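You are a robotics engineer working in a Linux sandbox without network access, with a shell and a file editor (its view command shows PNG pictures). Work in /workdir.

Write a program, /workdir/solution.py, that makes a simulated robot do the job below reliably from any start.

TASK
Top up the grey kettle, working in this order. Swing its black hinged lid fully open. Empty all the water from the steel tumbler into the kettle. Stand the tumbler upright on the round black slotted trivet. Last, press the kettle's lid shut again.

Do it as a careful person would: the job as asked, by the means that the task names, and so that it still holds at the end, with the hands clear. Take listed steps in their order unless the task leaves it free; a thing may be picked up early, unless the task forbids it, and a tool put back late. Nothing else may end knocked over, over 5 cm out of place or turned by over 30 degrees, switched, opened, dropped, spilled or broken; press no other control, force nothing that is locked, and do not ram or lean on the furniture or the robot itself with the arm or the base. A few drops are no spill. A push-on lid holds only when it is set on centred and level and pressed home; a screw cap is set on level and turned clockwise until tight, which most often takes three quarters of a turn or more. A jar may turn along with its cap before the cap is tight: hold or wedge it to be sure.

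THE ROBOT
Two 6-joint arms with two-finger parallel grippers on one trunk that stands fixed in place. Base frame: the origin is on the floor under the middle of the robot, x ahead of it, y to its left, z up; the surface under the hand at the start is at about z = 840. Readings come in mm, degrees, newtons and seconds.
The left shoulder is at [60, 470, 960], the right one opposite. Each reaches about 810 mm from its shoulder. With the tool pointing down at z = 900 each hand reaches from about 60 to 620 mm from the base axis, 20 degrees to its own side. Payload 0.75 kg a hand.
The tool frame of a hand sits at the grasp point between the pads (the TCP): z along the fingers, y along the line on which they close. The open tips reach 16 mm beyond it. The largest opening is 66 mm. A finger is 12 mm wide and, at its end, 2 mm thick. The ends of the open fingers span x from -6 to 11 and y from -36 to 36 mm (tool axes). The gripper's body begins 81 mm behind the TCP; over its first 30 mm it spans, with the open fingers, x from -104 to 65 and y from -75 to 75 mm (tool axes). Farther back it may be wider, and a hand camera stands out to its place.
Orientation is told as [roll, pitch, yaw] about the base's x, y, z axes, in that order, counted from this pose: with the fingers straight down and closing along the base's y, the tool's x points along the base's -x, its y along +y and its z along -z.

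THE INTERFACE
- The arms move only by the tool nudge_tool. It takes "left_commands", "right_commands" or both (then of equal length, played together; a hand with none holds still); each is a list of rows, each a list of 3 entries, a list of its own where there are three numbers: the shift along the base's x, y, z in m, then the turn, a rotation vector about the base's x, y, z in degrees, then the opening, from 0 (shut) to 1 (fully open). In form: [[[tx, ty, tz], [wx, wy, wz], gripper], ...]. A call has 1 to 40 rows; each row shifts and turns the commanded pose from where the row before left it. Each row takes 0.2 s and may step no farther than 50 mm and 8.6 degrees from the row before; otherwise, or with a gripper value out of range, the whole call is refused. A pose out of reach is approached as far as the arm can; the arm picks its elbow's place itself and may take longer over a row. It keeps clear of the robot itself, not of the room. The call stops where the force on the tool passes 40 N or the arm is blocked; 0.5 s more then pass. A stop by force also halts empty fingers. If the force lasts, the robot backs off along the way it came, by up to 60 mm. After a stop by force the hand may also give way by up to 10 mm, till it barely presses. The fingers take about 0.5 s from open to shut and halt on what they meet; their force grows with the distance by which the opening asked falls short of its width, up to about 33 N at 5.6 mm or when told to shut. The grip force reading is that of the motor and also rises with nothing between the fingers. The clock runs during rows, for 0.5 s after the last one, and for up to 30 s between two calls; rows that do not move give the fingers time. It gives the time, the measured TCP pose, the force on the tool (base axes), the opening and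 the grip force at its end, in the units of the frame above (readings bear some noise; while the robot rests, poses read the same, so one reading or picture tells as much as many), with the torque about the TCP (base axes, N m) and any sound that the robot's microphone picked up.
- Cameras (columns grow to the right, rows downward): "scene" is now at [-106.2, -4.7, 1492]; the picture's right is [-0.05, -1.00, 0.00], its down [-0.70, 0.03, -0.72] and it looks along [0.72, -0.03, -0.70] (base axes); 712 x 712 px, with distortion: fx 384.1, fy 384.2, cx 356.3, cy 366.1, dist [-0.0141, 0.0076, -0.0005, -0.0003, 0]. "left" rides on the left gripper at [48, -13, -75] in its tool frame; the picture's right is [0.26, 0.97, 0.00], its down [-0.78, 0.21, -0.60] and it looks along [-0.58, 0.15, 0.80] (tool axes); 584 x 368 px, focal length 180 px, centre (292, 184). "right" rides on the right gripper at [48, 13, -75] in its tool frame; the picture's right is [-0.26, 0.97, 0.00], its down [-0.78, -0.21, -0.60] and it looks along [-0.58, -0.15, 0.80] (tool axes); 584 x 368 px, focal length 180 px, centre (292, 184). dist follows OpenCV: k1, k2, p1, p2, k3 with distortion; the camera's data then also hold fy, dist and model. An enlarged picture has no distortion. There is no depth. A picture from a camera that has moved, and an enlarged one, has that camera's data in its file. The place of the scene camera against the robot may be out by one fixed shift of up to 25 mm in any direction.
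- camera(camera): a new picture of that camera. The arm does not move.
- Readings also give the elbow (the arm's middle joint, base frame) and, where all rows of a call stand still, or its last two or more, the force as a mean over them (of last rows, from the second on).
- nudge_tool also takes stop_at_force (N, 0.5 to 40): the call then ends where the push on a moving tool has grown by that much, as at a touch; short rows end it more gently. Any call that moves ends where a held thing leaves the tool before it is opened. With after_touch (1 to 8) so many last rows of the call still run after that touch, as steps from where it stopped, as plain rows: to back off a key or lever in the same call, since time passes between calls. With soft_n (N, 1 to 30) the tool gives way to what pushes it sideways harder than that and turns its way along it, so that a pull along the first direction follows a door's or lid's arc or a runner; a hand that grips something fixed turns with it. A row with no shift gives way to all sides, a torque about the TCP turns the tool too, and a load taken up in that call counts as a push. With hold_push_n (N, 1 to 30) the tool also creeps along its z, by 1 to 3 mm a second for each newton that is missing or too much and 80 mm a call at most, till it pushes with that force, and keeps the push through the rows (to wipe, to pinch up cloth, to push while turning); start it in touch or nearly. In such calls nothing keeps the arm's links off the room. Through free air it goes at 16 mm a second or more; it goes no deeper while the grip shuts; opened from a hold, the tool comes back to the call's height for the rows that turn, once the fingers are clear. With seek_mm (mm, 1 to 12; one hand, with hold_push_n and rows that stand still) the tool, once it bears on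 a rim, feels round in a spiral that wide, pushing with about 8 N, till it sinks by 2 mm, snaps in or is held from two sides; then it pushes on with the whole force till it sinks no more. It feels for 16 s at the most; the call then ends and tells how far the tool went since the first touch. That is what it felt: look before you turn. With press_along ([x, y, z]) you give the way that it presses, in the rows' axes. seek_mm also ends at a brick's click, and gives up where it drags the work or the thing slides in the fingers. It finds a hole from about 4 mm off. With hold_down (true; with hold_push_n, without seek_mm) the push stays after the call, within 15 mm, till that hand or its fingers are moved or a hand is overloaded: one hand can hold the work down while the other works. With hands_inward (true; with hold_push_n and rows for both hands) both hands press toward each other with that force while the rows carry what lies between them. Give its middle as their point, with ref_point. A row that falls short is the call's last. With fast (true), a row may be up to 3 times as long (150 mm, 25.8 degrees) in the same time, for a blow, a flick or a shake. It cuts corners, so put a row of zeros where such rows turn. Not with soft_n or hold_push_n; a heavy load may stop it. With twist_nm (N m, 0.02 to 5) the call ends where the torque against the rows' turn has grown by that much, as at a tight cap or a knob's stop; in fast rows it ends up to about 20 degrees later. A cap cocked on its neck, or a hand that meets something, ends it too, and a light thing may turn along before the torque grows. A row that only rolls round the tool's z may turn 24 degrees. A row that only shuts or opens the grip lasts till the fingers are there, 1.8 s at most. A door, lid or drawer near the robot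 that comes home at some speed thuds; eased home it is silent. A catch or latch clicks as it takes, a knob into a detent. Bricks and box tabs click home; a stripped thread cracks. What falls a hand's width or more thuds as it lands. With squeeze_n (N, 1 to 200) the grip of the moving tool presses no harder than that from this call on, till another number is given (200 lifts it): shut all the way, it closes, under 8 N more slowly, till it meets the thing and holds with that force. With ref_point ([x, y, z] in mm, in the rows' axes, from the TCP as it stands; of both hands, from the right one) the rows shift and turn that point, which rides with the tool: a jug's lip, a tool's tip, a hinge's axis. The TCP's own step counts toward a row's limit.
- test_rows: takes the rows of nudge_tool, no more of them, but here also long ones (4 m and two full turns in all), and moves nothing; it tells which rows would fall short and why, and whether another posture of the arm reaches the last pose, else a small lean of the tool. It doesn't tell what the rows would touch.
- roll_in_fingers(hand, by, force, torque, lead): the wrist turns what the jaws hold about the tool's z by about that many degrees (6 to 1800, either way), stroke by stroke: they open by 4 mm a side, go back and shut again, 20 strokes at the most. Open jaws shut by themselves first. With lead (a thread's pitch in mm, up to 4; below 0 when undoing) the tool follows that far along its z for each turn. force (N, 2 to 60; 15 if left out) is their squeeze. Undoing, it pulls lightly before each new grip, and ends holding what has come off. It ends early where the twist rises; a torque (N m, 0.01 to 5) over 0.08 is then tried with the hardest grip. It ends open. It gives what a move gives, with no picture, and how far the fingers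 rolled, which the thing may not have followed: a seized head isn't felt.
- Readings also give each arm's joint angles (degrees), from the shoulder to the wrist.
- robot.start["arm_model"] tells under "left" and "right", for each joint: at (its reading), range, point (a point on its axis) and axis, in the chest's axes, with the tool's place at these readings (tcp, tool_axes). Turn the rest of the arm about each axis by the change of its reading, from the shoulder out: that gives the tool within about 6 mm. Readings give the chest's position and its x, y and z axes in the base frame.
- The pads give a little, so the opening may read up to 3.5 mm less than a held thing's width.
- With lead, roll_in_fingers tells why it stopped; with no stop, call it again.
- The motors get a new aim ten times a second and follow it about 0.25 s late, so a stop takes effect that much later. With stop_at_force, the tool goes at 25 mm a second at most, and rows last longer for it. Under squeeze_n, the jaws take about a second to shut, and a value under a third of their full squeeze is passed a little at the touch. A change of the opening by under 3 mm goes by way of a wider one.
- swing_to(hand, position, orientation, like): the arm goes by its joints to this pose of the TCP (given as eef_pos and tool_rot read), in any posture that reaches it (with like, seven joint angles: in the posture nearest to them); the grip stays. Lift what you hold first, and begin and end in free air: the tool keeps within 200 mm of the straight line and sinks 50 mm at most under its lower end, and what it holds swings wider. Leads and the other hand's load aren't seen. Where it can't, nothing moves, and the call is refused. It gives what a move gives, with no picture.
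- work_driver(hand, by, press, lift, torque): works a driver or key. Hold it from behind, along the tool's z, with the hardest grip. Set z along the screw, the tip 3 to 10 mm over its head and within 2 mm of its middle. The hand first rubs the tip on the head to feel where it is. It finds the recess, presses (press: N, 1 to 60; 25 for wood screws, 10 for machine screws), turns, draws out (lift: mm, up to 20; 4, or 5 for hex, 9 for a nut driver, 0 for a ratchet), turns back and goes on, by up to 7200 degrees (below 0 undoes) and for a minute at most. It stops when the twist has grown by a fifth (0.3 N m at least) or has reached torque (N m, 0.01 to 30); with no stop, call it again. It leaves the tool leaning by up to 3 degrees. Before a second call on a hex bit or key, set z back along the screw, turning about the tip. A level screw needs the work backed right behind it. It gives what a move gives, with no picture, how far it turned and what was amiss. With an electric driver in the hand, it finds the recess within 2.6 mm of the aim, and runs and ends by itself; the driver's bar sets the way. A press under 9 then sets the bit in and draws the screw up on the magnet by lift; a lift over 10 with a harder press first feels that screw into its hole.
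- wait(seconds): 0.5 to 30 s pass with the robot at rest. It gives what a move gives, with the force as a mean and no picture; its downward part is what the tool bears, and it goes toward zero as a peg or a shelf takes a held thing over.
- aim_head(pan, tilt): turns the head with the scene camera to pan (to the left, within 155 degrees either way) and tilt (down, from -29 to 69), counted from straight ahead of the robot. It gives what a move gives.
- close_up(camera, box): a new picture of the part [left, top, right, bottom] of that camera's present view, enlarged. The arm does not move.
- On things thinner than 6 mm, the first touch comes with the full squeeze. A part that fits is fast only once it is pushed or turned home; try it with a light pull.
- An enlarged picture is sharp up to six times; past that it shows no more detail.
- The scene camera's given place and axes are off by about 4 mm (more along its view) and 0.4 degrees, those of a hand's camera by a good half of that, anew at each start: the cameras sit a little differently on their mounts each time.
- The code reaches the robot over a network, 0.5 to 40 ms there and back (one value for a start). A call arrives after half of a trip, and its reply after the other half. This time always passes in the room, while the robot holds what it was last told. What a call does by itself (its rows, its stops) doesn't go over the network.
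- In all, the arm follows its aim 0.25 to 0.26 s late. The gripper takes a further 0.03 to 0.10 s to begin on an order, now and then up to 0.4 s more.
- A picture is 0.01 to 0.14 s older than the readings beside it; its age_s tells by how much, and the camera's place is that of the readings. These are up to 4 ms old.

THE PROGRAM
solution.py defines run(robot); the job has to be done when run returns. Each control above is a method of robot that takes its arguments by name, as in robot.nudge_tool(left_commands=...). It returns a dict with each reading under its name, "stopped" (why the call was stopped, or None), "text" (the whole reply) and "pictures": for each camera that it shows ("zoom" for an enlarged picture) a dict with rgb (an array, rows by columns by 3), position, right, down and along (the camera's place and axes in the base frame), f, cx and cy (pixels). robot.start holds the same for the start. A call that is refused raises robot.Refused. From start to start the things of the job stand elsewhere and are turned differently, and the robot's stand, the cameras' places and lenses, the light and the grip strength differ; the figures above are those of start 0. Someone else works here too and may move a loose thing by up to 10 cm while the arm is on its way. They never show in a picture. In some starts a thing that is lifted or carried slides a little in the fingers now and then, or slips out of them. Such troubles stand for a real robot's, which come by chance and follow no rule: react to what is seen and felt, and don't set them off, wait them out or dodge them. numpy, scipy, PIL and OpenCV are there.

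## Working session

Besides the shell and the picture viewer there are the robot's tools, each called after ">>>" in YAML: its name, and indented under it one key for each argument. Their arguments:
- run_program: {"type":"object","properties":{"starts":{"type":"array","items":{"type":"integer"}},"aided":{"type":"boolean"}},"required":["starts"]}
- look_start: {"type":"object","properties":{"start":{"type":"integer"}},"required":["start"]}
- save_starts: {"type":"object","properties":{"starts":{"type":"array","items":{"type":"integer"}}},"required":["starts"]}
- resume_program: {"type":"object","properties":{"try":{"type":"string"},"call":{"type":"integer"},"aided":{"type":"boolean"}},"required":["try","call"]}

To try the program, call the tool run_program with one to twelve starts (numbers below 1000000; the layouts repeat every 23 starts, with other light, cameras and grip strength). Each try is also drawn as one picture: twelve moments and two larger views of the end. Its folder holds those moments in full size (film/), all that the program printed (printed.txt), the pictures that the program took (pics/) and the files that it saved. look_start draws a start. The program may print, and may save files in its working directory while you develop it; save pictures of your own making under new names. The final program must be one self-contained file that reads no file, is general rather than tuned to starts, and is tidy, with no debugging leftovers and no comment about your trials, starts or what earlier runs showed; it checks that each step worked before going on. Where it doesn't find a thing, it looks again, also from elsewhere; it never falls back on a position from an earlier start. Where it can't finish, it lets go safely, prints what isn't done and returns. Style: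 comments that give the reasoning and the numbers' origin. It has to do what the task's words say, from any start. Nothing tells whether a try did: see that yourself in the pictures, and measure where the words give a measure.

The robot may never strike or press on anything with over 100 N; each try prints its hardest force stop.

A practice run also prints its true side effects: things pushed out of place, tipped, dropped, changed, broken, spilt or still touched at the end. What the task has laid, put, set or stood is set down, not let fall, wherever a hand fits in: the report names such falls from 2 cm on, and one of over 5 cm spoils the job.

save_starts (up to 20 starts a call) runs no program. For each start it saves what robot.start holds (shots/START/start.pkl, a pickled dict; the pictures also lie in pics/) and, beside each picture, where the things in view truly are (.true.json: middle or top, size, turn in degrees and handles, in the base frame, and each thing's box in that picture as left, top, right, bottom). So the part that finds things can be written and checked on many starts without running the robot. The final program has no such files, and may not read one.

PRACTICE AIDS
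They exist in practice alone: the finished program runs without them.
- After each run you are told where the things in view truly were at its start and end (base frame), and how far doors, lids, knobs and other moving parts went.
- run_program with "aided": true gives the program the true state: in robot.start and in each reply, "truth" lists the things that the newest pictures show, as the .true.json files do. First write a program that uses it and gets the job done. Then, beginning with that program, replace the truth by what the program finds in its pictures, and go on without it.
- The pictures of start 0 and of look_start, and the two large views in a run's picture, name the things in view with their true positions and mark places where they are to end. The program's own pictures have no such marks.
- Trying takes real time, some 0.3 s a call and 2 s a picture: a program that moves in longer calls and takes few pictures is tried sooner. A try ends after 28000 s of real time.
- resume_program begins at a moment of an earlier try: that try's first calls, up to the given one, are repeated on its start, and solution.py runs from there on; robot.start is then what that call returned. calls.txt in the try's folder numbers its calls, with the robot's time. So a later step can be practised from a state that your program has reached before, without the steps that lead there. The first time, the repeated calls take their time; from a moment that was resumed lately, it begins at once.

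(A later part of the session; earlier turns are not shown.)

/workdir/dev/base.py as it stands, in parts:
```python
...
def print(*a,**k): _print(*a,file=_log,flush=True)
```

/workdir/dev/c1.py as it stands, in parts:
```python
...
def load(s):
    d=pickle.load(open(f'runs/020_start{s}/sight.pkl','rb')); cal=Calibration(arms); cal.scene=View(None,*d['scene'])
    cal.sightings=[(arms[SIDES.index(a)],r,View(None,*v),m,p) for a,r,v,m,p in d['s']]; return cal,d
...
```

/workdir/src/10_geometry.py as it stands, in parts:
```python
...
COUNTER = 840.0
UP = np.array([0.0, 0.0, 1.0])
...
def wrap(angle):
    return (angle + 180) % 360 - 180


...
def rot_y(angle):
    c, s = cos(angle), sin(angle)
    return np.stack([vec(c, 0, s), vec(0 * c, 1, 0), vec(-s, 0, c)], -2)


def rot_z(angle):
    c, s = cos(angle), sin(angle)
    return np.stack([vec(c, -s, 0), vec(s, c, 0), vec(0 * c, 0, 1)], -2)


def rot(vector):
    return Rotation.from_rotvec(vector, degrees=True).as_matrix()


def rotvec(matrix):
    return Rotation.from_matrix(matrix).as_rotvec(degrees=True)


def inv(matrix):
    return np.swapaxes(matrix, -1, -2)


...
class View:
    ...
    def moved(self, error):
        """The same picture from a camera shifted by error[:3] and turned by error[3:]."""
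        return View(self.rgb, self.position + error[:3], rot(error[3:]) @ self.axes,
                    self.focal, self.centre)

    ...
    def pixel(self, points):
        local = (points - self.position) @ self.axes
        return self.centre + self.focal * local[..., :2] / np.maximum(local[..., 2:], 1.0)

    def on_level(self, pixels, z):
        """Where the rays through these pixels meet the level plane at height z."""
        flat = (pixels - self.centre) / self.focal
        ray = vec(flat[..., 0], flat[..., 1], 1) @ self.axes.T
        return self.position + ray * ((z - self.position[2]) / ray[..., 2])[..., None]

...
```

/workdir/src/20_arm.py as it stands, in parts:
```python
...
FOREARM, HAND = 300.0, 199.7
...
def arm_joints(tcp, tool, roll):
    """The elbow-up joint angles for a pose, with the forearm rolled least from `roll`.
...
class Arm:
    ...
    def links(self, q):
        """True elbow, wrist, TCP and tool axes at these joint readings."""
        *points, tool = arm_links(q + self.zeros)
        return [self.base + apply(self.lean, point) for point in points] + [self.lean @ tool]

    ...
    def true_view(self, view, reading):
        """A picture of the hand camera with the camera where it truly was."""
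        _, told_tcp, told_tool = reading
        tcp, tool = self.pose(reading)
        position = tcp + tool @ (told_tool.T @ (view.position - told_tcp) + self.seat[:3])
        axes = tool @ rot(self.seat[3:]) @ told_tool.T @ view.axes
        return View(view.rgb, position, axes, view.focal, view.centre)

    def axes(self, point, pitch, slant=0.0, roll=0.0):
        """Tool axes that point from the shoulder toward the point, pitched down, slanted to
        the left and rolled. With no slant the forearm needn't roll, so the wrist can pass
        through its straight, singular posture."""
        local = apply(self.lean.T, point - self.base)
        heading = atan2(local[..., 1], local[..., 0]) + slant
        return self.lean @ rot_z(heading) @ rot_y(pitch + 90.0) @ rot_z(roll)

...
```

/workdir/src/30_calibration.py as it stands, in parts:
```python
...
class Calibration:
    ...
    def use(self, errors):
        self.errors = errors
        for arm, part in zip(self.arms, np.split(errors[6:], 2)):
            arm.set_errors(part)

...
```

```bash
cd /workdir && grep crept runs/020_start9/log.txt | head -12; sed -i 's/019_start/020_start/' dev/c1.py; python3 dev/c1.py | grep -v "      right"; python3 dev/c2.py
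```

```text
    crept [0. 0. 0. 0. 0. 0.]
    crept [-0.1  0.1 -0.2  0.   0.   0. ]
    crept [ 0.  -0.1  0.   0.   0.   0. ]
    crept [0. 0. 0. 0. 0. 0.]
    crept [0.1 0.  0.1 0.  0.  0.1]
    crept [ 0.  -0.1  0.   0.  -0.1  0. ]
    crept [ 0.   0.1 -0.1 -0.1 -0.1  0. ]
    crept [ 0.  -0.1  0.   0.   0.   0. ]
    crept [ 0.   0.   0.   0.   0.  -0.1]
    crept [ 0.   0.  -0.1  0.  -0.1  0. ]
    crept [ 0.  -0.1  0.2 -0.2  0.5  0.3]
    crept [0.  0.  0.1 0.  0.1 0. ]
start 9 65
 all   0.14 [-4.58, -3.12, -17.96, 0.12, -0.31, 0.58, -1.51, -0.49, 0.18, 6.46, 3.73, -13.67, 1.0, -0.2, 0.13, -1.11, -2.29, 1.64, 3.62, 0.03, -0.18, -0.12, 8.48, 0.76, -0.06, 0.32, -0.77, 0.16, -0.39, -0.03, -0.17, -0.09, 1.16, 0.45, 1.89, -0.7, -1.57, 0.1, 0.06, 0.12]
   rms tcp [1.3 0.8 1.3] max 4.9 rot [0.17, 0.22, 0.13]
      left 0 [-27.2  -7.7  82.   -0.2 106.5   0.1] [ 2.  -0.6  1.9] [0.13, 0.41, 0.1]
      left 1 [-51.4  -5.3  77.8   9.7  90.8 -68.4] [ 1.3 -0.2  2.2] [0.03, 0.36, 0.04]
      left 2 [-57.1  -3.8  78.9  -0.1  70.8  60.1] [ 1.  -0.5  1.7] [0.27, 0.16, 0.13]
      left 3 [-57.1  -4.   79.   -0.4  70.6 -59.6] [ 1.4 -0.2  2.2] [0.09, 0.33, -0.04]
      left 5 [-35.1 -44.  140.6   0.1  49.4  -0.1] [-0.5 -1.1  1.7] [0.12, 0.45, -0.36]
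      left 7 [ -26.   -35.2  124.  -137.2  -48.2 -115. ] [ 0.6 -2.4  0.4] [0.12, 0.34, -0.14]
      left 10 [ -36.    10.2   89.1 -135.9   35.   -56.8] [ 1.3 -0.1 -1.7] [-0.04, 0.21, 0.03]
      left 11 [   7.    -5.5  106.1  -96.9   66.1 -103.5] [ 2.3 -0.1 -4. ] [-0.18, 0.55, -0.04]
      left 13 [ -6.8 -11.4  67.   -9.3 114.1 -97. ] [ 2.5 -0.1  1.1] [0.03, 0.24, 0.15]
      left 14 [-54.    3.5  74.2  15.8  66.1 -64.1] [0.7 0.4 2.2] [0.05, 0.36, -0.05]
      left 15 [   0.1  -36.4  104.1    4.8   62.2 -132.7] [ 2.6 -0.7  2.3] [0.4, -0.12, 0.02]
      left 16 [ -48.   -31.8  116.3   30.6   54.8 -138.9] [ 0.4 -0.5  1. ] [0.15, 0.23, -0.22]
      left 17 [ -62.1    6.6   85.2  128.5  -37.9 -145.3] [ 2.5 -0.2  1.8] [0.21, 0.12, -0.04]
      left 20 [-25.8   3.3  86.2 129.5  -7.3  27.8] [ 0.4 -0.3 -2.3] [-0.21, -0.08, -0.12]
      left 21 [-25.7 -37.2 127.1 130.4 -15.4  28.8] [ 0.6 -0.7 -0.8] [0.05, 0.27, 0.02]
      left 22 [-61.9  12.5  59.5 137.9 -57.8  86.2] [3.2 0.1 2.7] [0.03, 0.25, 0.22]
      left 23 [  1.9  -4.7 100.1 105.2 -83.3 128.2] [ 0.4  0.4 -0.5] [-0.22, 0.15, -0.11]
      left 24 [  4.1 -43.7 137.   93.7 -75.8 138.7] [-0.3 -0.6  0.3] [0.15, -0.03, -0.36]
      left 25 [-55.1 -24.7 116.5  54.5  -6.8 136.5] [ 1.3 -0.4  0.9] [-0.01, 0.15, -0.02]
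      left 26 [-63.1   5.6  82.4  37.9  10.7 133.9] [-0.5 -1.4  1.1] [0.31, 0.14, -0.24]
      left 27 [  8.    9.2  75.7   7.   55.  148. ] [ 0.3 -0.1 -1.9] [0.23, 0.2, 0.23]
      left 28 [  9.2 -28.6  82.2  -8.9 109.7 120. ] [2.9 0.7 2.2] [0.48, -0.01, 0.15]
      left 29 [-34.  -11.5  95.1  42.8 109.   91. ] [ 1.5 -1.2  1.5] [0.2, 0.22, 0.03]
      left 30 [-44.   18.1  50.8  71.7 103.  140.1] [ 0.5 -1.3 -0.4] [0.07, 0.26, 0.28]
      left 31 [ -3.1 -37.4 128.  -75.4  85.1  31. ] [0.9 2.  0.1] [-0.35, 0.08, -0.51]
      left 33 [  7.   29.2  51.8 -69.6 113.2 -12.1] [ 2.1  0.2 -3. ] [-0.01, 0.42, 0.13]
      left 34 [  8.   23.4  53.9 122.1 -79.2  83.8] [ 1.1  0.4 -2.8] [-0.37, 0.18, 0.19]
      left 36 [ -0.2 -18.4  91.   -0.  109.   -0. ] [ 2.6 -0.2  1.4] [0.21, 0.47, 0.01]
 six   0.11 [-4.49, -1.22, -16.92, 0.18, -0.29, 0.55, -2.02, -0.24, -0.06, 7.38, 4.16, -5.47, 0.49, 0.63, 0.12, -3.45, -2.09, 0.02, -2.54, -4.92, -0.06, -0.05, 0.05, 0.76, -0.26, 0.63, -0.8, -0.02, -0.27, -0.04, -0.14, -0.07, 3.55, 1.6, 1.84, -1.1, -1.29, 0.09, 0.06, 0.02]
   rms tcp [1.6 2.3 1.5] max 6.7 rot [0.23, 0.44, 0.24]
start 6 66
 all   0.13 [8.71, -3.94, -7.36, -0.09, -0.2, 0.05, 1.93, 0.07, -0.26, -5.62, 0.18, -1.36, -0.18, 0.23, -0.0, 3.36, 1.92, 1.28, 0.43, 0.66, -0.06, -0.17, -0.19, -1.1, 0.18, 0.06, 3.8, -1.41, -2.64, 0.23, -0.27, -0.08, -3.1, 0.72, -2.81, -0.31, 1.66, 0.01, -0.12, 0.03]
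   rms tcp [10.7  6.8 14.5] max 147.5 rot [1.76, 1.3, 0.08]
 six   0.11 [7.4, -4.75, -7.07, -0.05, -0.24, 0.1, 1.85, 0.36, -0.49, -5.52, 0.42, -1.6, -0.49, 0.04, 0.02, 2.34, 0.06, 1.47, 0.47, 0.25, -0.1, -0.2, -0.03, -0.99, 0.32, -0.02, 3.68, -1.32, -2.6, 0.4, -0.24, -0.09, -2.18, 0.45, -1.84, -0.67, 0.94, 0.01, -0.22, -0.03]
   rms tcp [10.7  6.9 14.4] max 147.2 rot [1.8, 1.33, 0.16]
start 11 74
 all   0.14 [-0.54, 0.74, -9.38, -0.02, -0.16, 1.0, 1.39, -0.25, 0.24, -1.71, 0.56, -0.73, -0.21, 0.31, 0.25, 0.62, 0.8, -0.58, -0.03, 3.68, 0.21, 0.11, 0.04, 1.58, 0.51, -0.69, -2.43, -1.87, 0.84, -0.22, -0.03, -0.24, -0.63, 0.85, -1.09, 2.65, -1.24, 0.21, -0.02, 0.2]
   rms tcp [1.  1.1 1.1] max 10.9 rot [0.16, 0.18, 0.07]
 six   0.08 [-1.41, 0.36, -9.62, -0.01, -0.19, 0.99, 1.34, -0.19, 0.21, -1.72, 0.6, -0.7, -0.25, 0.3, 0.25, 0.68, 1.4, 0.06, -0.03, 4.34, 0.21, 0.05, 0.0, 1.65, 0.45, -0.67, -2.41, -1.79, 1.12, -0.15, -0.06, -0.24, -0.68, 0.83, -0.9, 2.19, -0.36, 0.2, -0.04, -0.02]
   rms tcp [1.1 1.1 1.2] max 9.2 rot [0.2, 0.18, 0.09]
start 2 67
 all   0.1 [0.74, -4.61, -13.14, 0.08, 0.5, 0.56, 1.19, -0.11, -0.5, -3.44, 1.48, 1.4, -0.31, 0.42, 0.17, 1.09, 0.5, 2.17, 0.17, 0.54, 0.08, -0.03, -0.09, 0.47, 0.09, -0.0, -1.08, 0.09, 0.86, -0.16, -0.11, -0.17, -1.02, 0.71, -2.25, -3.32, 1.69, -0.02, -0.18, 0.09]
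   rms tcp [3.1 2.2 1.3] max 30.5 rot [0.35, 0.5, 0.05]
 six   0.07 [-0.02, -4.89, -12.48, 0.1, 0.52, 0.61, 1.13, 0.17, -0.57, -3.42, 1.53, 1.19, -0.62, 0.26, 0.18, 1.38, -0.25, 2.02, -0.31, 0.56, 0.01, -0.01, 0.05, 0.52, -0.18, 0.24, -1.04, -0.0, 0.93, -0.25, -0.09, -0.18, -1.29, 1.65, -2.55, -3.37, 2.28, -0.01, -0.13, 0.04]
   rms tcp [3.4 2.5 1.3] max 32.2 rot [0.39, 0.53, 0.09]
9 floor rms 0.133
    none 0.49 []
    sincos 0.409 [0.63, 0.2, -0.42, -0.05, -0.06, -0.05, -1.36, 0.83, -0.15, 0.09, 0.06, 0.16, 0.02, 0.08, -0.04, 0.0, 0.02, 0.0, -0.08, -0.02, -0.11, 0.0, -0.02, 0.0]
    scale 0.466 [-0.18, 0.56, 0.21, 0.03, -0.15, -0.06, 0.08, 0.14, 0.19, 0.0, 0.01, 0.0]
    way 0.463 [-0.05, -0.03, -0.04, -0.05, -0.07, -0.02, 0.01, 0.01, 0.01, 0.0, -0.0, -0.0]
    grav 0.445 [0.0, -0.04, -0.35, 0.05, 0.22, 2.34, 0.0, 0.01, -0.01, -0.03, -0.02, -0.12]
    gsign 0.477 [0.0, 0.24, -0.07, 0.01, 0.06, 0.13, 0.0, 0.04, -0.16, 0.0, -0.0, -0.0]
6 floor rms 0.161
    none 0.537 []
    sincos 0.524 [0.15, 0.1, 0.02, 0.01, -0.01, -0.02, -0.18, 0.37, -0.05, -0.04, -0.04, -0.05, 0.17, -0.01, -0.04, -0.02, 0.02, 0.01, 0.14, 0.13, -0.05, -0.02, 0.01, -0.01]
    scale 0.533 [0.03, -0.0, 0.07, -0.01, 0.01, -0.01, 0.1, -0.06, 0.14, -0.01, 0.04, -0.0]
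    way 0.531 [-0.02, 0.03, -0.01, -0.02, -0.0, 0.02, 0.01, 0.01, 0.0, -0.01, -0.01, -0.01]
    grav 0.53 [0.0, -0.0, -0.1, -0.12, 0.05, -0.95, 0.0, 0.02, -0.07, -0.11, 0.0, -0.3]
    gsign 0.536 [0.0, 0.21, 0.07, 0.01, 0.01, -0.03, 0.0, -0.09, -0.03, -0.0, 0.01, -0.01]
11 floor rms 0.168
    none 0.251 []
    sincos 0.233 [-0.02, 0.01, 0.03, -0.01, 0.0, -0.02, 0.05, 0.07, -0.02, -0.0, -0.01, -0.01, -0.05, -0.09, 0.13, -0.03, -0.03, 0.0, -0.07, -0.16, 0.07, 0.05, 0.03, 0.01]
    scale 0.244 [0.03, 0.0, 0.03, -0.01, 0.01, -0.01, 0.01, -0.1, -0.1, -0.03, -0.02, 0.0]
    way 0.245 [-0.0, 0.0, -0.01, 0.0, -0.0, -0.01, -0.0, -0.0, -0.02, -0.0, 0.01, -0.01]
    grav 0.247 [0.0, 0.01, 0.02, 0.02, 0.03, -0.06, 0.0, -0.0, 0.02, 0.12, 0.08, 0.07]
    gsign 0.25 [0.0, 0.13, -0.12, 0.01, 0.01, -0.01, 0.0, -0.26, 0.35, -0.01, 0.0, -0.01]
2 floor rms 0.129
    none 0.357 []
    sincos 0.338 [0.05, 0.21, -0.11, 0.04, 0.03, -0.02, 0.02, 0.51, -0.05, -0.07, -0.01, -0.04, 0.04, -0.02, 0.04, 0.01, 0.01, -0.01, -0.05, -0.08, -0.04, -0.01, -0.0, 0.0]
    scale 0.349 [0.06, 0.29, 0.02, -0.0, 0.01, 0.02, 0.11, -0.03, 0.08, 0.0, 0.02, -0.0]
    way 0.35 [-0.01, 0.01, -0.02, -0.01, 0.01, 0.01, 0.01, 0.01, -0.0, 0.0, -0.01, -0.01]
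    grav 0.35 [0.0, -0.03, -0.02, -0.08, 0.02, 0.14, 0.0, 0.02, 0.02, 0.04, 0.01, 0.04]
    gsign 0.357 [0.0, 0.25, 0.2, 0.0, 0.0, 0.01, 0.0, -0.03, 0.0, 0.01, 0.0, -0.0]
```

```bash
cd /workdir && for s in 9 6 11 2; do python3 - <<EOF
import json
for c in ('left','right','scene'):
    d=json.load(open('shots/$s/pics/000_%s.json'%c)); print($s,c,{k:v for k,v in d.items() if k not in('position','right','down','along')})
EOF
done; cat > dev/c3.py <<'EOF'
exec(open('/workdir/dev/c1.py').read().split("if __name__")[0])
for s in (9,11):
    cal,d=load(s); G=[g for g in cal.sightings]
    def solve(extra):
        n=dict(none=0,lens=4,links=4,twist=10)[extra]
        def misfit(x):
            cal.use(x[:40]); sc=cal.scene.moved(x[:6]); out=[]
            for arm,rd,told,m,px in G:
                e=x[40:]*(arm.side=='left'); v=arm.true_view(told,rd)
                X=sc.on_level(m,COUNTER)
                if extra=='links':
                    el,w,t,R=arm.links(rd[0]); v.position=v.position+e[0]*(el-arm.base)/300+e[1]*(w-el)/300+e[2]*np.cross(rot_z(rd[0][0])[:,0],UP)+e[3]*rot_z(rd[0][0])[:,0]
                if extra=='twist':
                    q=rd[0]; el,w,t,R=arm.links(q); F1=rot_z(q[0]); F2=F1@rot_y(q[1]); F3=F2@rot_y(q[2]); F4=F3@rot_z(q[3]); F5=F4@rot_y(q[4])
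                    for k,(F,ax,o) in enumerate([(F1,0,arm.base),(F2,0,el),(F2,2,el),(F3,0,el),(F4,0,w),(F5,0,w),(F3,0,w),(F3,1,w),(F2,0,arm.base),(F2,2,arm.base)]):
                        T=rot(F[:,ax]*e[k]); v.position=o+T@(v.position-o); v.axes=T@v.axes
                p=v.pixel(X)
                if extra=='lens':
                    u=(p-v.centre)/180; p=v.centre+e[1:3]+180*u*(1+e[0]/100+e[3]/100*(u**2).sum(1)[:,None])
                out.append((p-px).ravel()/.5)
            r=np.concatenate(out); r=np.sign(r)*np.sqrt(8*(np.sqrt(1+r*r/4)-1))
            return np.r_[r,x/np.r_[cal.SPREAD,np.full(n,2.)]]
        f=least_squares(misfit,np.zeros(40+n),x_scale=np.r_[cal.SPREAD,np.full(n,2.)],ftol=1e-5)
        k=sum(len(g[4])*2 for g in G if g[0].side=='left'); print(s,extra,'left rms',(.5*np.sqrt(np.mean(f.fun[:k]**2))).round(3),np.round(f.x[6:23],2).tolist(),np.round(f.x[40:],2).tolist())
    for e in ('none','lens','links','twist'): solve(e)
EOF
python3 dev/c3.py
```

```text
9 left {'f': 180.4, 'cx': 292.0, 'cy': 184.0, 'age_s': 0.026}
9 right {'f': 180.4, 'cx': 292.0, 'cy': 184.0, 'age_s': 0.032}
9 scene {'f': 321.4, 'cx': 356.3, 'cy': 366.1, 'fy': 321.4, 'dist': [-0.0141, 0.0076, -0.0005, -0.0003, 0], 'model': 'radial', 'age_s': 0.029}
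6 left {'f': 180.4, 'cx': 292.0, 'cy': 184.0, 'age_s': 0.084}
6 right {'f': 180.4, 'cx': 292.0, 'cy': 184.0, 'age_s': 0.078}
6 scene {'f': 276.3, 'cx': 356.3, 'cy': 366.1, 'fy': 276.3, 'dist': [-0.0141, 0.0076, -0.0005, -0.0003, 0], 'model': 'radial', 'age_s': 0.086}
11 left {'f': 180.4, 'cx': 292.0, 'cy': 184.0, 'age_s': 0.113}
11 right {'f': 180.4, 'cx': 292.0, 'cy': 184.0, 'age_s': 0.104}
11 scene {'f': 359.7, 'cx': 356.3, 'cy': 366.1, 'fy': 359.7, 'dist': [-0.0141, 0.0076, -0.0005, -0.0003, 0], 'model': 'radial', 'age_s': 0.083}
2 left {'f': 180.4, 'cx': 292.0, 'cy': 184.0, 'age_s': 0.107}
2 right {'f': 180.4, 'cx': 292.0, 'cy': 184.0, 'age_s': 0.097}
2 scene {'f': 278.0, 'cx': 356.3, 'cy': 366.1, 'fy': 278.0, 'dist': [-0.0141, 0.0076, -0.0005, -0.0003, 0], 'model': 'radial', 'age_s': 0.102}
9 none left rms 0.627 [-1.52, -0.49, 0.18, 6.45, 3.73, -5.82, 1.01, -0.2, 0.15, -1.09, -2.37, -0.03, -2.98, 0.04, -0.19, -0.11, 0.64] []
9 lens left rms 0.615 [-1.51, -0.54, 0.16, 6.47, 3.74, -5.82, 1.03, -0.15, 0.14, -1.24, -2.48, -1.46, -2.99, 2.41, -0.13, -0.03, 0.65] [-0.76, -0.31, -0.49, -0.08]
9 links left rms 0.528 [-1.51, -0.22, 0.23, 6.94, 3.74, -5.59, 0.54, -0.21, 0.15, -1.12, -1.42, 0.49, -2.32, -0.69, -0.08, -0.13, 0.47] [-1.34, -1.81, 4.95, 2.6]
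9 twist left rms 0.448 [-1.62, -0.26, 0.66, 7.19, 3.77, -5.13, 0.82, -0.13, 1.06, -0.87, 1.03, 0.21, -2.91, -0.71, -0.13, -0.08, 0.07] [-0.48, 0.03, 6.46, -0.22, 0.05, -0.03, 0.26, -0.61, -0.07, -6.42]
11 none left rms 0.206 [1.38, -0.25, 0.24, -1.71, 0.56, -0.73, -0.21, 0.31, 0.32, 0.62, 0.8, -0.58, -0.03, 3.67, 0.21, 0.11, 0.04] []
11 lens left rms 0.204 [1.38, -0.25, 0.23, -1.71, 0.56, -0.71, -0.21, 0.3, 0.32, 0.6, 0.72, -0.79, -0.09, 3.88, 0.22, 0.09, 0.03] [-0.03, -0.11, 0.06, -0.06]
11 links left rms 0.196 [1.34, -0.29, 0.28, -1.76, 0.55, -0.74, -0.15, 0.3, 0.32, 1.15, 1.11, -0.49, 0.01, 3.99, 0.21, 0.1, 0.05] [0.6, 1.05, -0.58, -0.1]
11 twist left rms 0.193 [1.3, -0.35, 0.33, -1.73, 0.55, -0.72, -0.13, 0.3, 0.62, 1.02, 0.58, -0.49, -0.0, 3.96, 0.21, 0.1, 0.03] [-0.03, 3.53, -1.26, 3.68, 0.0, -0.0, -3.69, 0.05, -3.56, 1.26]
```

```bash
cd /workdir && cat > dev/c4.py <<'EOF'
exec(open('/workdir/dev/c1.py').read().split("if __name__")[0])
for s,scene,seat in ((9,[-4.58,-3.12,-17.96,0.12,-0.31,0.58],[0.2,-2.9,-0.7,-.13,-.08,0]),(6,[8.71,-3.94,-7.36,-0.09,-0.2,0.05],[1.28,.43,.66,-.06,-.17,0])):
    cal,d=load(s); sc=cal.scene.moved(np.array(scene)); cal.use(np.zeros(40)); seat=np.array(seat)
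    for (arm,rd,told,m,px),i in zip(cal.sightings,d['info']):
        if arm.side!='left': continue
        X=sc.on_level(m,COUNTER); f=least_squares(lambda e:(told.moved(e).pixel(X)-px).ravel(),np.zeros(6)); v=told.moved(f.x)
        sd=np.sqrt(np.diag(np.linalg.inv(f.jac.T@f.jac)))[:3].max()*.3
        q,t,R=rd; Rt=v.axes@told.axes.T@R@rot(seat[3:]).T; tt=v.position-Rt@(R.T@(told.position-t)+seat[:3])
        qt=arm_joints(tt-arm.shoulder,Rt,q[3]); q0=arm_joints(t-arm.shoulder,R,q[3]); W=rot_z(q[0])
        print(s,i[0],q,'tcp',W.T@(tt-t),'wrist',W.T@(tt-t-HAND*(Rt-R)[:,2]),'rot',W.T@rotvec(Rt@R.T),'dq',wrap(qt-q0),'sd %.1f'%sd)
EOF
python3 dev/c4.py
```

```text
9 0 [-27.2  -7.7  82.   -0.2 106.5   0.1] tcp [-10.3   7.    0.9] wrist [  3.7 -17.8  -1.3] rot [7.4 3.7 5.7] dq [-3.3  0.7 -0.5  7.3  4.1 -6.8] sd 0.6
9 1 [-51.4  -5.3  77.8   9.7  90.8 -68.4] tcp [-8.6  8.5 -0.6] wrist [  6.2 -13.9  -2.1] rot [5.2 3.  6.2] dq [-2.5  1.1 -0.8  7.2  4.3 -5.9] sd 0.6
9 2 [-57.1  -3.8  78.9  -0.1  70.8  60.1] tcp [ -6.6   5.9 -10.2] wrist [  6.1 -15.4  -3.4] rot [4.2 4.  4.9] dq [-2.6  1.1 -0.6  7.7  4.  -6.2] sd 0.8
9 3 [-57.1  -4.   79.   -0.4  70.6 -59.6] tcp [-5.8  6.8 -9.3] wrist [  7.1 -13.7  -2.3] rot [4.  4.1 4.7] dq [-2.3  1.3 -1.1  7.3  4.3 -5.8] sd 0.6
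9 5 [-35.1 -44.  140.6   0.1  49.4  -0.1] tcp [-8.7  6.4 -7.7] wrist [  3.2 -10.7  -1.2] rot [4.5 3.9 2. ] dq [-4.5  0.9 -0.2  8.9  3.9 -8.6] sd 0.3
9 7 [ -26.   -35.2  124.  -137.2  -48.2 -115. ] tcp [ 13.7 -11.9  16.7] wrist [  1.9 -13.8  -2.4] rot [ 3.7 -5.1 -1.8] dq [-4.4  0.5  0.2  9.4  1.9 -8. ] sd 0.4
9 10 [ -36.    10.2   89.1 -135.9   35.   -56.8] tcp [ -7.4 -38.8  -8.7] wrist [  3.2 -16.8  -4.9] rot [ 2.3  0.1 -6.7] dq [-2.3  0.8 -0.2  6.1  3.3 -3.9] sd 1.3
9 11 [   7.    -5.5  106.1  -96.9   66.1 -103.5] tcp [-22.  -24.8 -24.2] wrist [ -1.1 -16.9  -3.5] rot [ 4.6  4.5 -6.4] dq [-3.   0.   0.7  6.8  2.2 -4.5] sd 1.5
9 13 [ -6.8 -11.4  67.   -9.3 114.1 -97. ] tcp [-11.8   6.5  -4.3] wrist [ -0.3 -17.1  -0.5] rot [5.8 4.  7.1] dq [-4.  -0.   0.1  7.9  3.5 -7. ] sd 1.9
9 14 [-54.    3.5  74.2  15.8  66.1 -64.1] tcp [-6.8  5.  -2.9] wrist [  5.3 -14.9  -1.9] rot [3.8 2.5 5. ] dq [-2.3  1.1 -1.   7.2  4.5 -5.5] sd 0.5
9 15 [   0.1  -36.4  104.1    4.8   62.2 -132.7] tcp [-9.3  5.5 -4.7] wrist [ -1.7 -14.7   0.1] rot [3.3 2.4 4.9] dq [-5.8 -0.2  0.1 10.9  4.1 -8.9] sd 0.9
9 16 [ -48.   -31.8  116.3   30.6   54.8 -138.9] tcp [-5.4  7.2  1.5] wrist [  4.1 -10.3  -2. ] rot [3.8 1.2 4.3] dq [-3.   0.8 -0.2  7.8  4.5 -6.3] sd 0.7
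9 17 [ -62.1    6.6   85.2  128.5  -37.9 -145.3] tcp [10.8 -0.7 -8.9] wrist [  6.4 -14.1  -2.9] rot [3.1 0.5 3.2] dq [-2.   1.3 -1.2  8.3  3.7 -6.6] sd 0.9
9 20 [-25.8   3.3  86.2 129.5  -7.3  27.8] tcp [  1.6 -12.3   2.2] wrist [  0.8 -17.4  -5.6] rot [ 2.1 -2.4  1.4] dq [-2.6  0.2  0.8  2.5  5.2 -0.4] sd 1.2
9 21 [-25.7 -37.2 127.1 130.4 -15.4  28.8] tcp [ 3.8 -4.1  0.2] wrist [  1.7 -12.1  -3.4] rot [ 2.3 -1.5  2. ] dq [ -4.1   0.4   0.4  15.8   5.8 -13.9] sd 1.0
9 22 [-61.9  12.5  59.5 137.9 -57.8  86.2] tcp [16.1  2.4 -7.9] wrist [  7.3 -13.8  -3. ] rot [2.1 0.4 5.2] dq [-1.9  1.6 -1.7  7.6  3.3 -6.2] sd 0.9
9 23 [  1.9  -4.7 100.1 105.2 -83.3 128.2] tcp [  3.9  -7.8 -24.8] wrist [ -2.1 -17.1  -0.5] rot [7.1 3.3 3. ] dq [-3.  -0.3  0.4  7.2  5.2 -5.3] sd 5.0
9 24 [  4.1 -43.7 137.   93.7 -75.8 138.7] tcp [  3.4  -6.8 -25.8] wrist [ -2.  -11.9  -0.8] rot [6.5 3.8 2.2] dq [-5.1 -0.3  0.3  7.5  7.  -5.3] sd 0.7
9 25 [-55.1 -24.7 116.5  54.5  -6.8 136.5] tcp [  5.8  -5.8 -14. ] wrist [  5.4 -10.2  -3.5] rot [2.  2.9 1.3] dq [-2.5  1.1 -0.2 -6.9  4.2  8.7] sd 1.1
9 26 [-63.1   5.6  82.4  37.9  10.7 133.9] tcp [  3.9  -8.9 -12.7] wrist [  6.  -15.1  -3.7] rot [2.  2.9 1.5] dq [-2.2  1.2 -0.9  6.6  4.4 -4.7] sd 1.1
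9 27 [  8.    9.2  75.7   7.   55.  148. ] tcp [-12.9   0.3  -3.1] wrist [ -4.6 -19.8  -0.3] rot [4.3 2.3 3.9] dq [-2.8 -0.8  1.2  8.6  3.3 -6.9] sd 0.6
9 28 [  9.2 -28.6  82.2  -8.9 109.7 120. ] tcp [-14.1   8.5  -4.3] wrist [ -5.2 -16.2   0.2] rot [5.4 3.3 7.2] dq [-6.4 -0.7  0.4  9.2  3.3 -8.7] sd 1.0
9 29 [-34.  -11.5  95.1  42.8 109.   91. ] tcp [-8.3 -1.5 17.1] wrist [  2.8 -16.5  -2.5] rot [ 8.5 -0.7  5.4] dq [-3.2  0.6 -0.1  7.1  4.8 -6.3] sd 1.2
9 30 [-44.   18.1  50.8  71.7 103.  140.1] tcp [-12.  -15.4  14.2] wrist [  3.9 -19.3  -4. ] rot [ 6.1 -3.6  6.1] dq [-2.5  0.8 -0.4  7.4  4.7 -5.3] sd 2.3
9 31 [ -3.1 -37.4 128.  -75.4  85.1  31. ] tcp [-19.5  -3.9 -25.7] wrist [ -0.4 -11.   -1.8] rot [ 7.   5.6 -3.9] dq [-3.8  0.   0.4  7.2  1.7 -5.2] sd 1.4
9 33 [  7.   29.2  51.8 -69.6 113.2 -12.1] tcp [-14.6  -5.2 -21.4] wrist [ -2.2 -22.1   0.1] rot [ 9.9  5.5 -1.5] dq [-2.6 -0.5  0.8  7.7  2.6 -5.2] sd 0.5
9 34 [  8.   23.4  53.9 122.1 -79.2  83.8] tcp [  9.8  -5.7 -15.2] wrist [ -3.2 -20.2  -0.9] rot [4.5 1.5 5.6] dq [-2.5 -0.8  1.4  7.3  5.1 -5. ] sd 1.0
9 36 [ -0.2 -18.4  91.   -0.  109.   -0. ] tcp [-12.8   7.4   2.3] wrist [ -0.2 -18.3  -0.1] rot [7.7 3.2 5.8] dq [-4.2  0.1 -0.   7.6  4.  -7.5] sd 0.6
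6 0 [-27.4  -7.7  81.9   0.1 106.3  -0. ] tcp [-0.8 -3.7  2.6] wrist [-0.9 16.2  1.6] rot [-5.7  0.1  1.9] dq [ 3.  -0.  -0.3 -5.9  0.5 -0.5] sd 0.7
6 1 [-51.3  -5.7  77.6   9.9  90.5 -68.5] tcp [-3.3 -2.9  0.2] wrist [-3.8 15.6  2.5] rot [-6.1 -0.4  1.6] dq [ 2.9 -0.5  0.1 -6.2  0.3 -0.7] sd 0.5
6 2 [-57.1  -3.8  79.    0.2  70.5  59.7] tcp [-2.3 -0.1  4.8] wrist [-2.5 15.5  4. ] rot [-6.6  0.   1.8] dq [ 2.7 -0.2 -0.6 -6.4  0.9 -0.9] sd 0.9
6 3 [-57.1  -4.   79.1  -0.2  70.5 -59.8] tcp [-3.5  0.2  3.6] wrist [-4.  15.8  2.4] rot [-6.6 -0.1  1.7] dq [ 2.8 -0.6  0.2 -6.4  0.4 -0.7] sd 0.6
6 4 [-37.2 -11.8  87.5 -18.7  81.3  38.9] tcp [-1.2 -1.6  7.8] wrist [-2.5 15.   0.2] rot [-6.4  0.3  1.8] dq [ 3.  -0.4  0.4 -6.4  0.3 -0.5] sd 1.2
6 5 [-35.  -44.3 141.1   0.3  49.   -0.3] tcp [-0.9 -3.1  2.2] wrist [-2.   9.1  1.1] rot [-6.8 -0.3  3.8] dq [ 4.  -0.4 -0.  -7.6  0.5  1.4] sd 0.3
6 6 [ -11.     6.6   59.1 -139.2  -90.   -34. ] tcp [  2.1   4.8 -10.2] wrist [ 0.3 18.9  1.2] rot [-5.9 -1.2  0.6] dq [ 2.9  0.3 -0.7 -6.3  0.4 -0.7] sd 1.1
6 7 [ -25.9  -35.4  124.3 -137.1  -48.  -114.7] tcp [ 18.6 -15.8 -10.7] wrist [ 29.3 -16.3   1.3] rot [-3.1  2.9  2.8] dq [-4.6  6.  -4.   0.8 -5.7 -6.3] sd 0.8
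6 8 [ -69.    -4.4  105.   -89.3  -62.1 -137. ] tcp [-11.7  15.6 -13.4] wrist [-3.1 13.8  4.4] rot [-6.6 -1.7  3. ] dq [ 2.4 -0.7 -0.1 -6.2  0.6 -0.8] sd 0.6
6 9 [ -74.    25.6   59.3 -106.1  -69.9 -131. ] tcp [ -7.5  16.1 -13.9] wrist [-4.1 20.3  4. ] rot [-6.5 -1.8  1.7] dq [ 2.4 -0.8  0.5 -6.1  0.6 -1.3] sd 1.1
6 12 [ -39.    28.5   50.4  -67.7   66.9 -144.9] tcp [-1.5 17.1 26.7] wrist [-4.1 19.9 10.6] rot [-6.1  1.4  1.3] dq [ 2.3 -0.4 -1.4 -4.9  0.9 -3.5] sd 1.7
6 13 [ -6.9 -11.6  67.1  -9.1 113.8 -97. ] tcp [-0.9 -1.7  4. ] wrist [-0.1 16.   0.7] rot [-5.3  0.3  0.2] dq [ 3.7  0.2 -0.3 -6.4  0.6 -0.2] sd 2.3
6 14 [-54.1   3.4  74.1  16.1  66.2 -64.1] tcp [-3.4  3.6 -1. ] wrist [-3.2 18.2  3.3] rot [-6.8 -0.5  2. ] dq [ 2.8 -0.4 -0.1 -6.6  0.4 -0.6] sd 0.6
6 15 [  -0.   -36.4  104.2    5.    62.1 -133.1] tcp [ 1.1 -2.1  0.7] wrist [ 0.9 10.8  1.3] rot [-6.7 -0.2  0.8] dq [ 4.2  0.3 -0.4 -7.8  0.2  0.7] sd 0.8
6 16 [ -48.1  -31.7  116.3   31.1   55.2 -139.4] tcp [-4.7  0.2 -6.2] wrist [-3.4 10.6  1.2] rot [-6.8 -0.9  2.5] dq [ 3.2 -0.6  0.1 -6.8 -0.3 -0.1] sd 0.6
6 17 [ -61.9    6.6   85.2  128.   -38.  -145.1] tcp [ 1.2 17.8 14.1] wrist [-2.9 20.   2.5] rot [-7.3  0.3  2.7] dq [ 2.9 -0.5  0.2 -6.7 -0.8 -0.7] sd 1.1
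6 19 [ -41.    21.9   52.2  126.4  -86.  -127.8] tcp [ 1.5 11.1 18.3] wrist [-0.4 21.1  1.1] rot [-6.2  0.9  1.2] dq [ 2.6  0.1 -0.4 -6.2 -0.4 -1.4] sd 1.3
6 21 [-26.  -37.3 127.3 131.1 -15.   28. ] tcp [ 1.5 16.5  5.1] wrist [ 0.  13.4 -0.2] rot [-7.9 -0.   2.2] dq [  4.6   0.1  -0.  -12.2  -2.1   4.5] sd 2.7
6 22 [-62.   12.6  59.1 138.3 -57.9  86.1] tcp [-2.4 11.1 16.1] wrist [-3.5 18.4  3.6] rot [-6.8  0.5  0.9] dq [ 2.6 -0.5 -0.1 -6.2 -0.5 -1.4] sd 1.0
6 23 [  2.   -5.  100.3 105.4 -83.3 128.2] tcp [  9.8 -27.6  20.9] wrist [  0.8 -29.2  22.6] rot [0.4 1.2 3.1] dq [-5.   0.2 -4.5  1.2  6.2 -7.7] sd 0.8
6 24 [  4.  -43.4 137.   93.6 -76.1 138.9] tcp [ 9.3 11.1 20. ] wrist [0.9 9.4 0.1] rot [-6.2  1.2  2.5] dq [ 3.9  0.3 -0.1 -5.8 -1.8 -1.3] sd 0.9
6 25 [-55.2 -24.6 116.3  54.2  -6.6 136.8] tcp [-2.3 18.9  5.3] wrist [-2.9 10.2  3.7] rot [-7.5  0.1  2.2] dq [  2.6  -0.5  -0.3   2.9   0.2 -10.4] sd 1.3
6 26 [-63.    5.6  82.   35.6  11.4 136.2] tcp [-4.2 20.4  0.4] wrist [-3.6 16.8  2.2] rot [-7.5 -0.4  2. ] dq [ 2.5 -0.6  0.4 -8.3 -0.1  0.8] sd 1.4
6 27 [  8.    9.3  75.9   6.8  55.1 148.4] tcp [ 1.3  6.2 -0.8] wrist [ 1.9 18.5  0.8] rot [-6.8  0.   2.7] dq [ 2.6  0.5 -0.8 -6.3  0.5 -0.8] sd 0.6
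6 28 [  9.  -28.4  82.1  -8.7 109.9 119.9] tcp [ 1.3 -5.1  4. ] wrist [ 2.5 12.5  0.8] rot [-5.4  0.4 -0. ] dq [ 4.7  0.6 -0.6 -6.9  0.7  0.5] sd 0.8
6 29 [-34.  -11.6  95.1  42.7 109.   90.8] tcp [ -4.2  -1.6 -10.8] wrist [-1.5 15.1  1.6] rot [-5.5 -1.   2.6] dq [ 2.9 -0.2 -0.1 -5.7 -0.3 -0.6] sd 0.5
6 30 [-44.   18.5  51.3  71.6 102.9 139.8] tcp [ -2.9  11.  -16. ] wrist [-2.8 19.   1.6] rot [-5.4 -1.7  0.8] dq [ 2.5 -0.5  0.4 -6.  -0.3 -1.5] sd 1.2
6 32 [ -50.8  -13.5  117.3 -106.    47.3   53.2] tcp [ 5.9 24.4 16. ] wrist [-1.  15.5  1. ] rot [-7.1  0.7  2.8] dq [ 3.2 -0.2 -0.  -5.2  1.6 -2.3] sd 1.1
6 33 [  7.   29.1  51.9 -69.7 113.2 -12. ] tcp [ 4.9 14.3 17.2] wrist [ 2.4 22.  -0.7] rot [-5.3  1.5  1.4] dq [ 2.5  0.8 -1.2 -6.1  0.9 -2. ] sd 0.5
6 34 [  8.   23.3  54.1 122.1 -79.   84.2] tcp [ 4.5 12.5 17.4] wrist [ 1.7 20.   0.6] rot [-6.1  1.2  1.5] dq [ 2.4  0.6 -1.1 -5.8 -0.5 -1.8] sd 1.2
6 35 [ -68.    -6.9   93.3 -139.3  -85.9  115.1] tcp [-6.6 -0.7 -9.1] wrist [-5.3 14.8  3.2] rot [-6.1 -1.5  2.6] dq [ 2.7 -0.9  0.3 -6.   0.5 -0.8] sd 0.4
6 36 [ -0.  -18.4  91.   -0.  108.9  -0. ] tcp [ 0.7 -4.8  1.8] wrist [ 0.5 15.2  0.7] rot [-5.7  0.   1.8] dq [ 3.5  0.2 -0.3 -6.   0.3 -0.1] sd 0.4
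```

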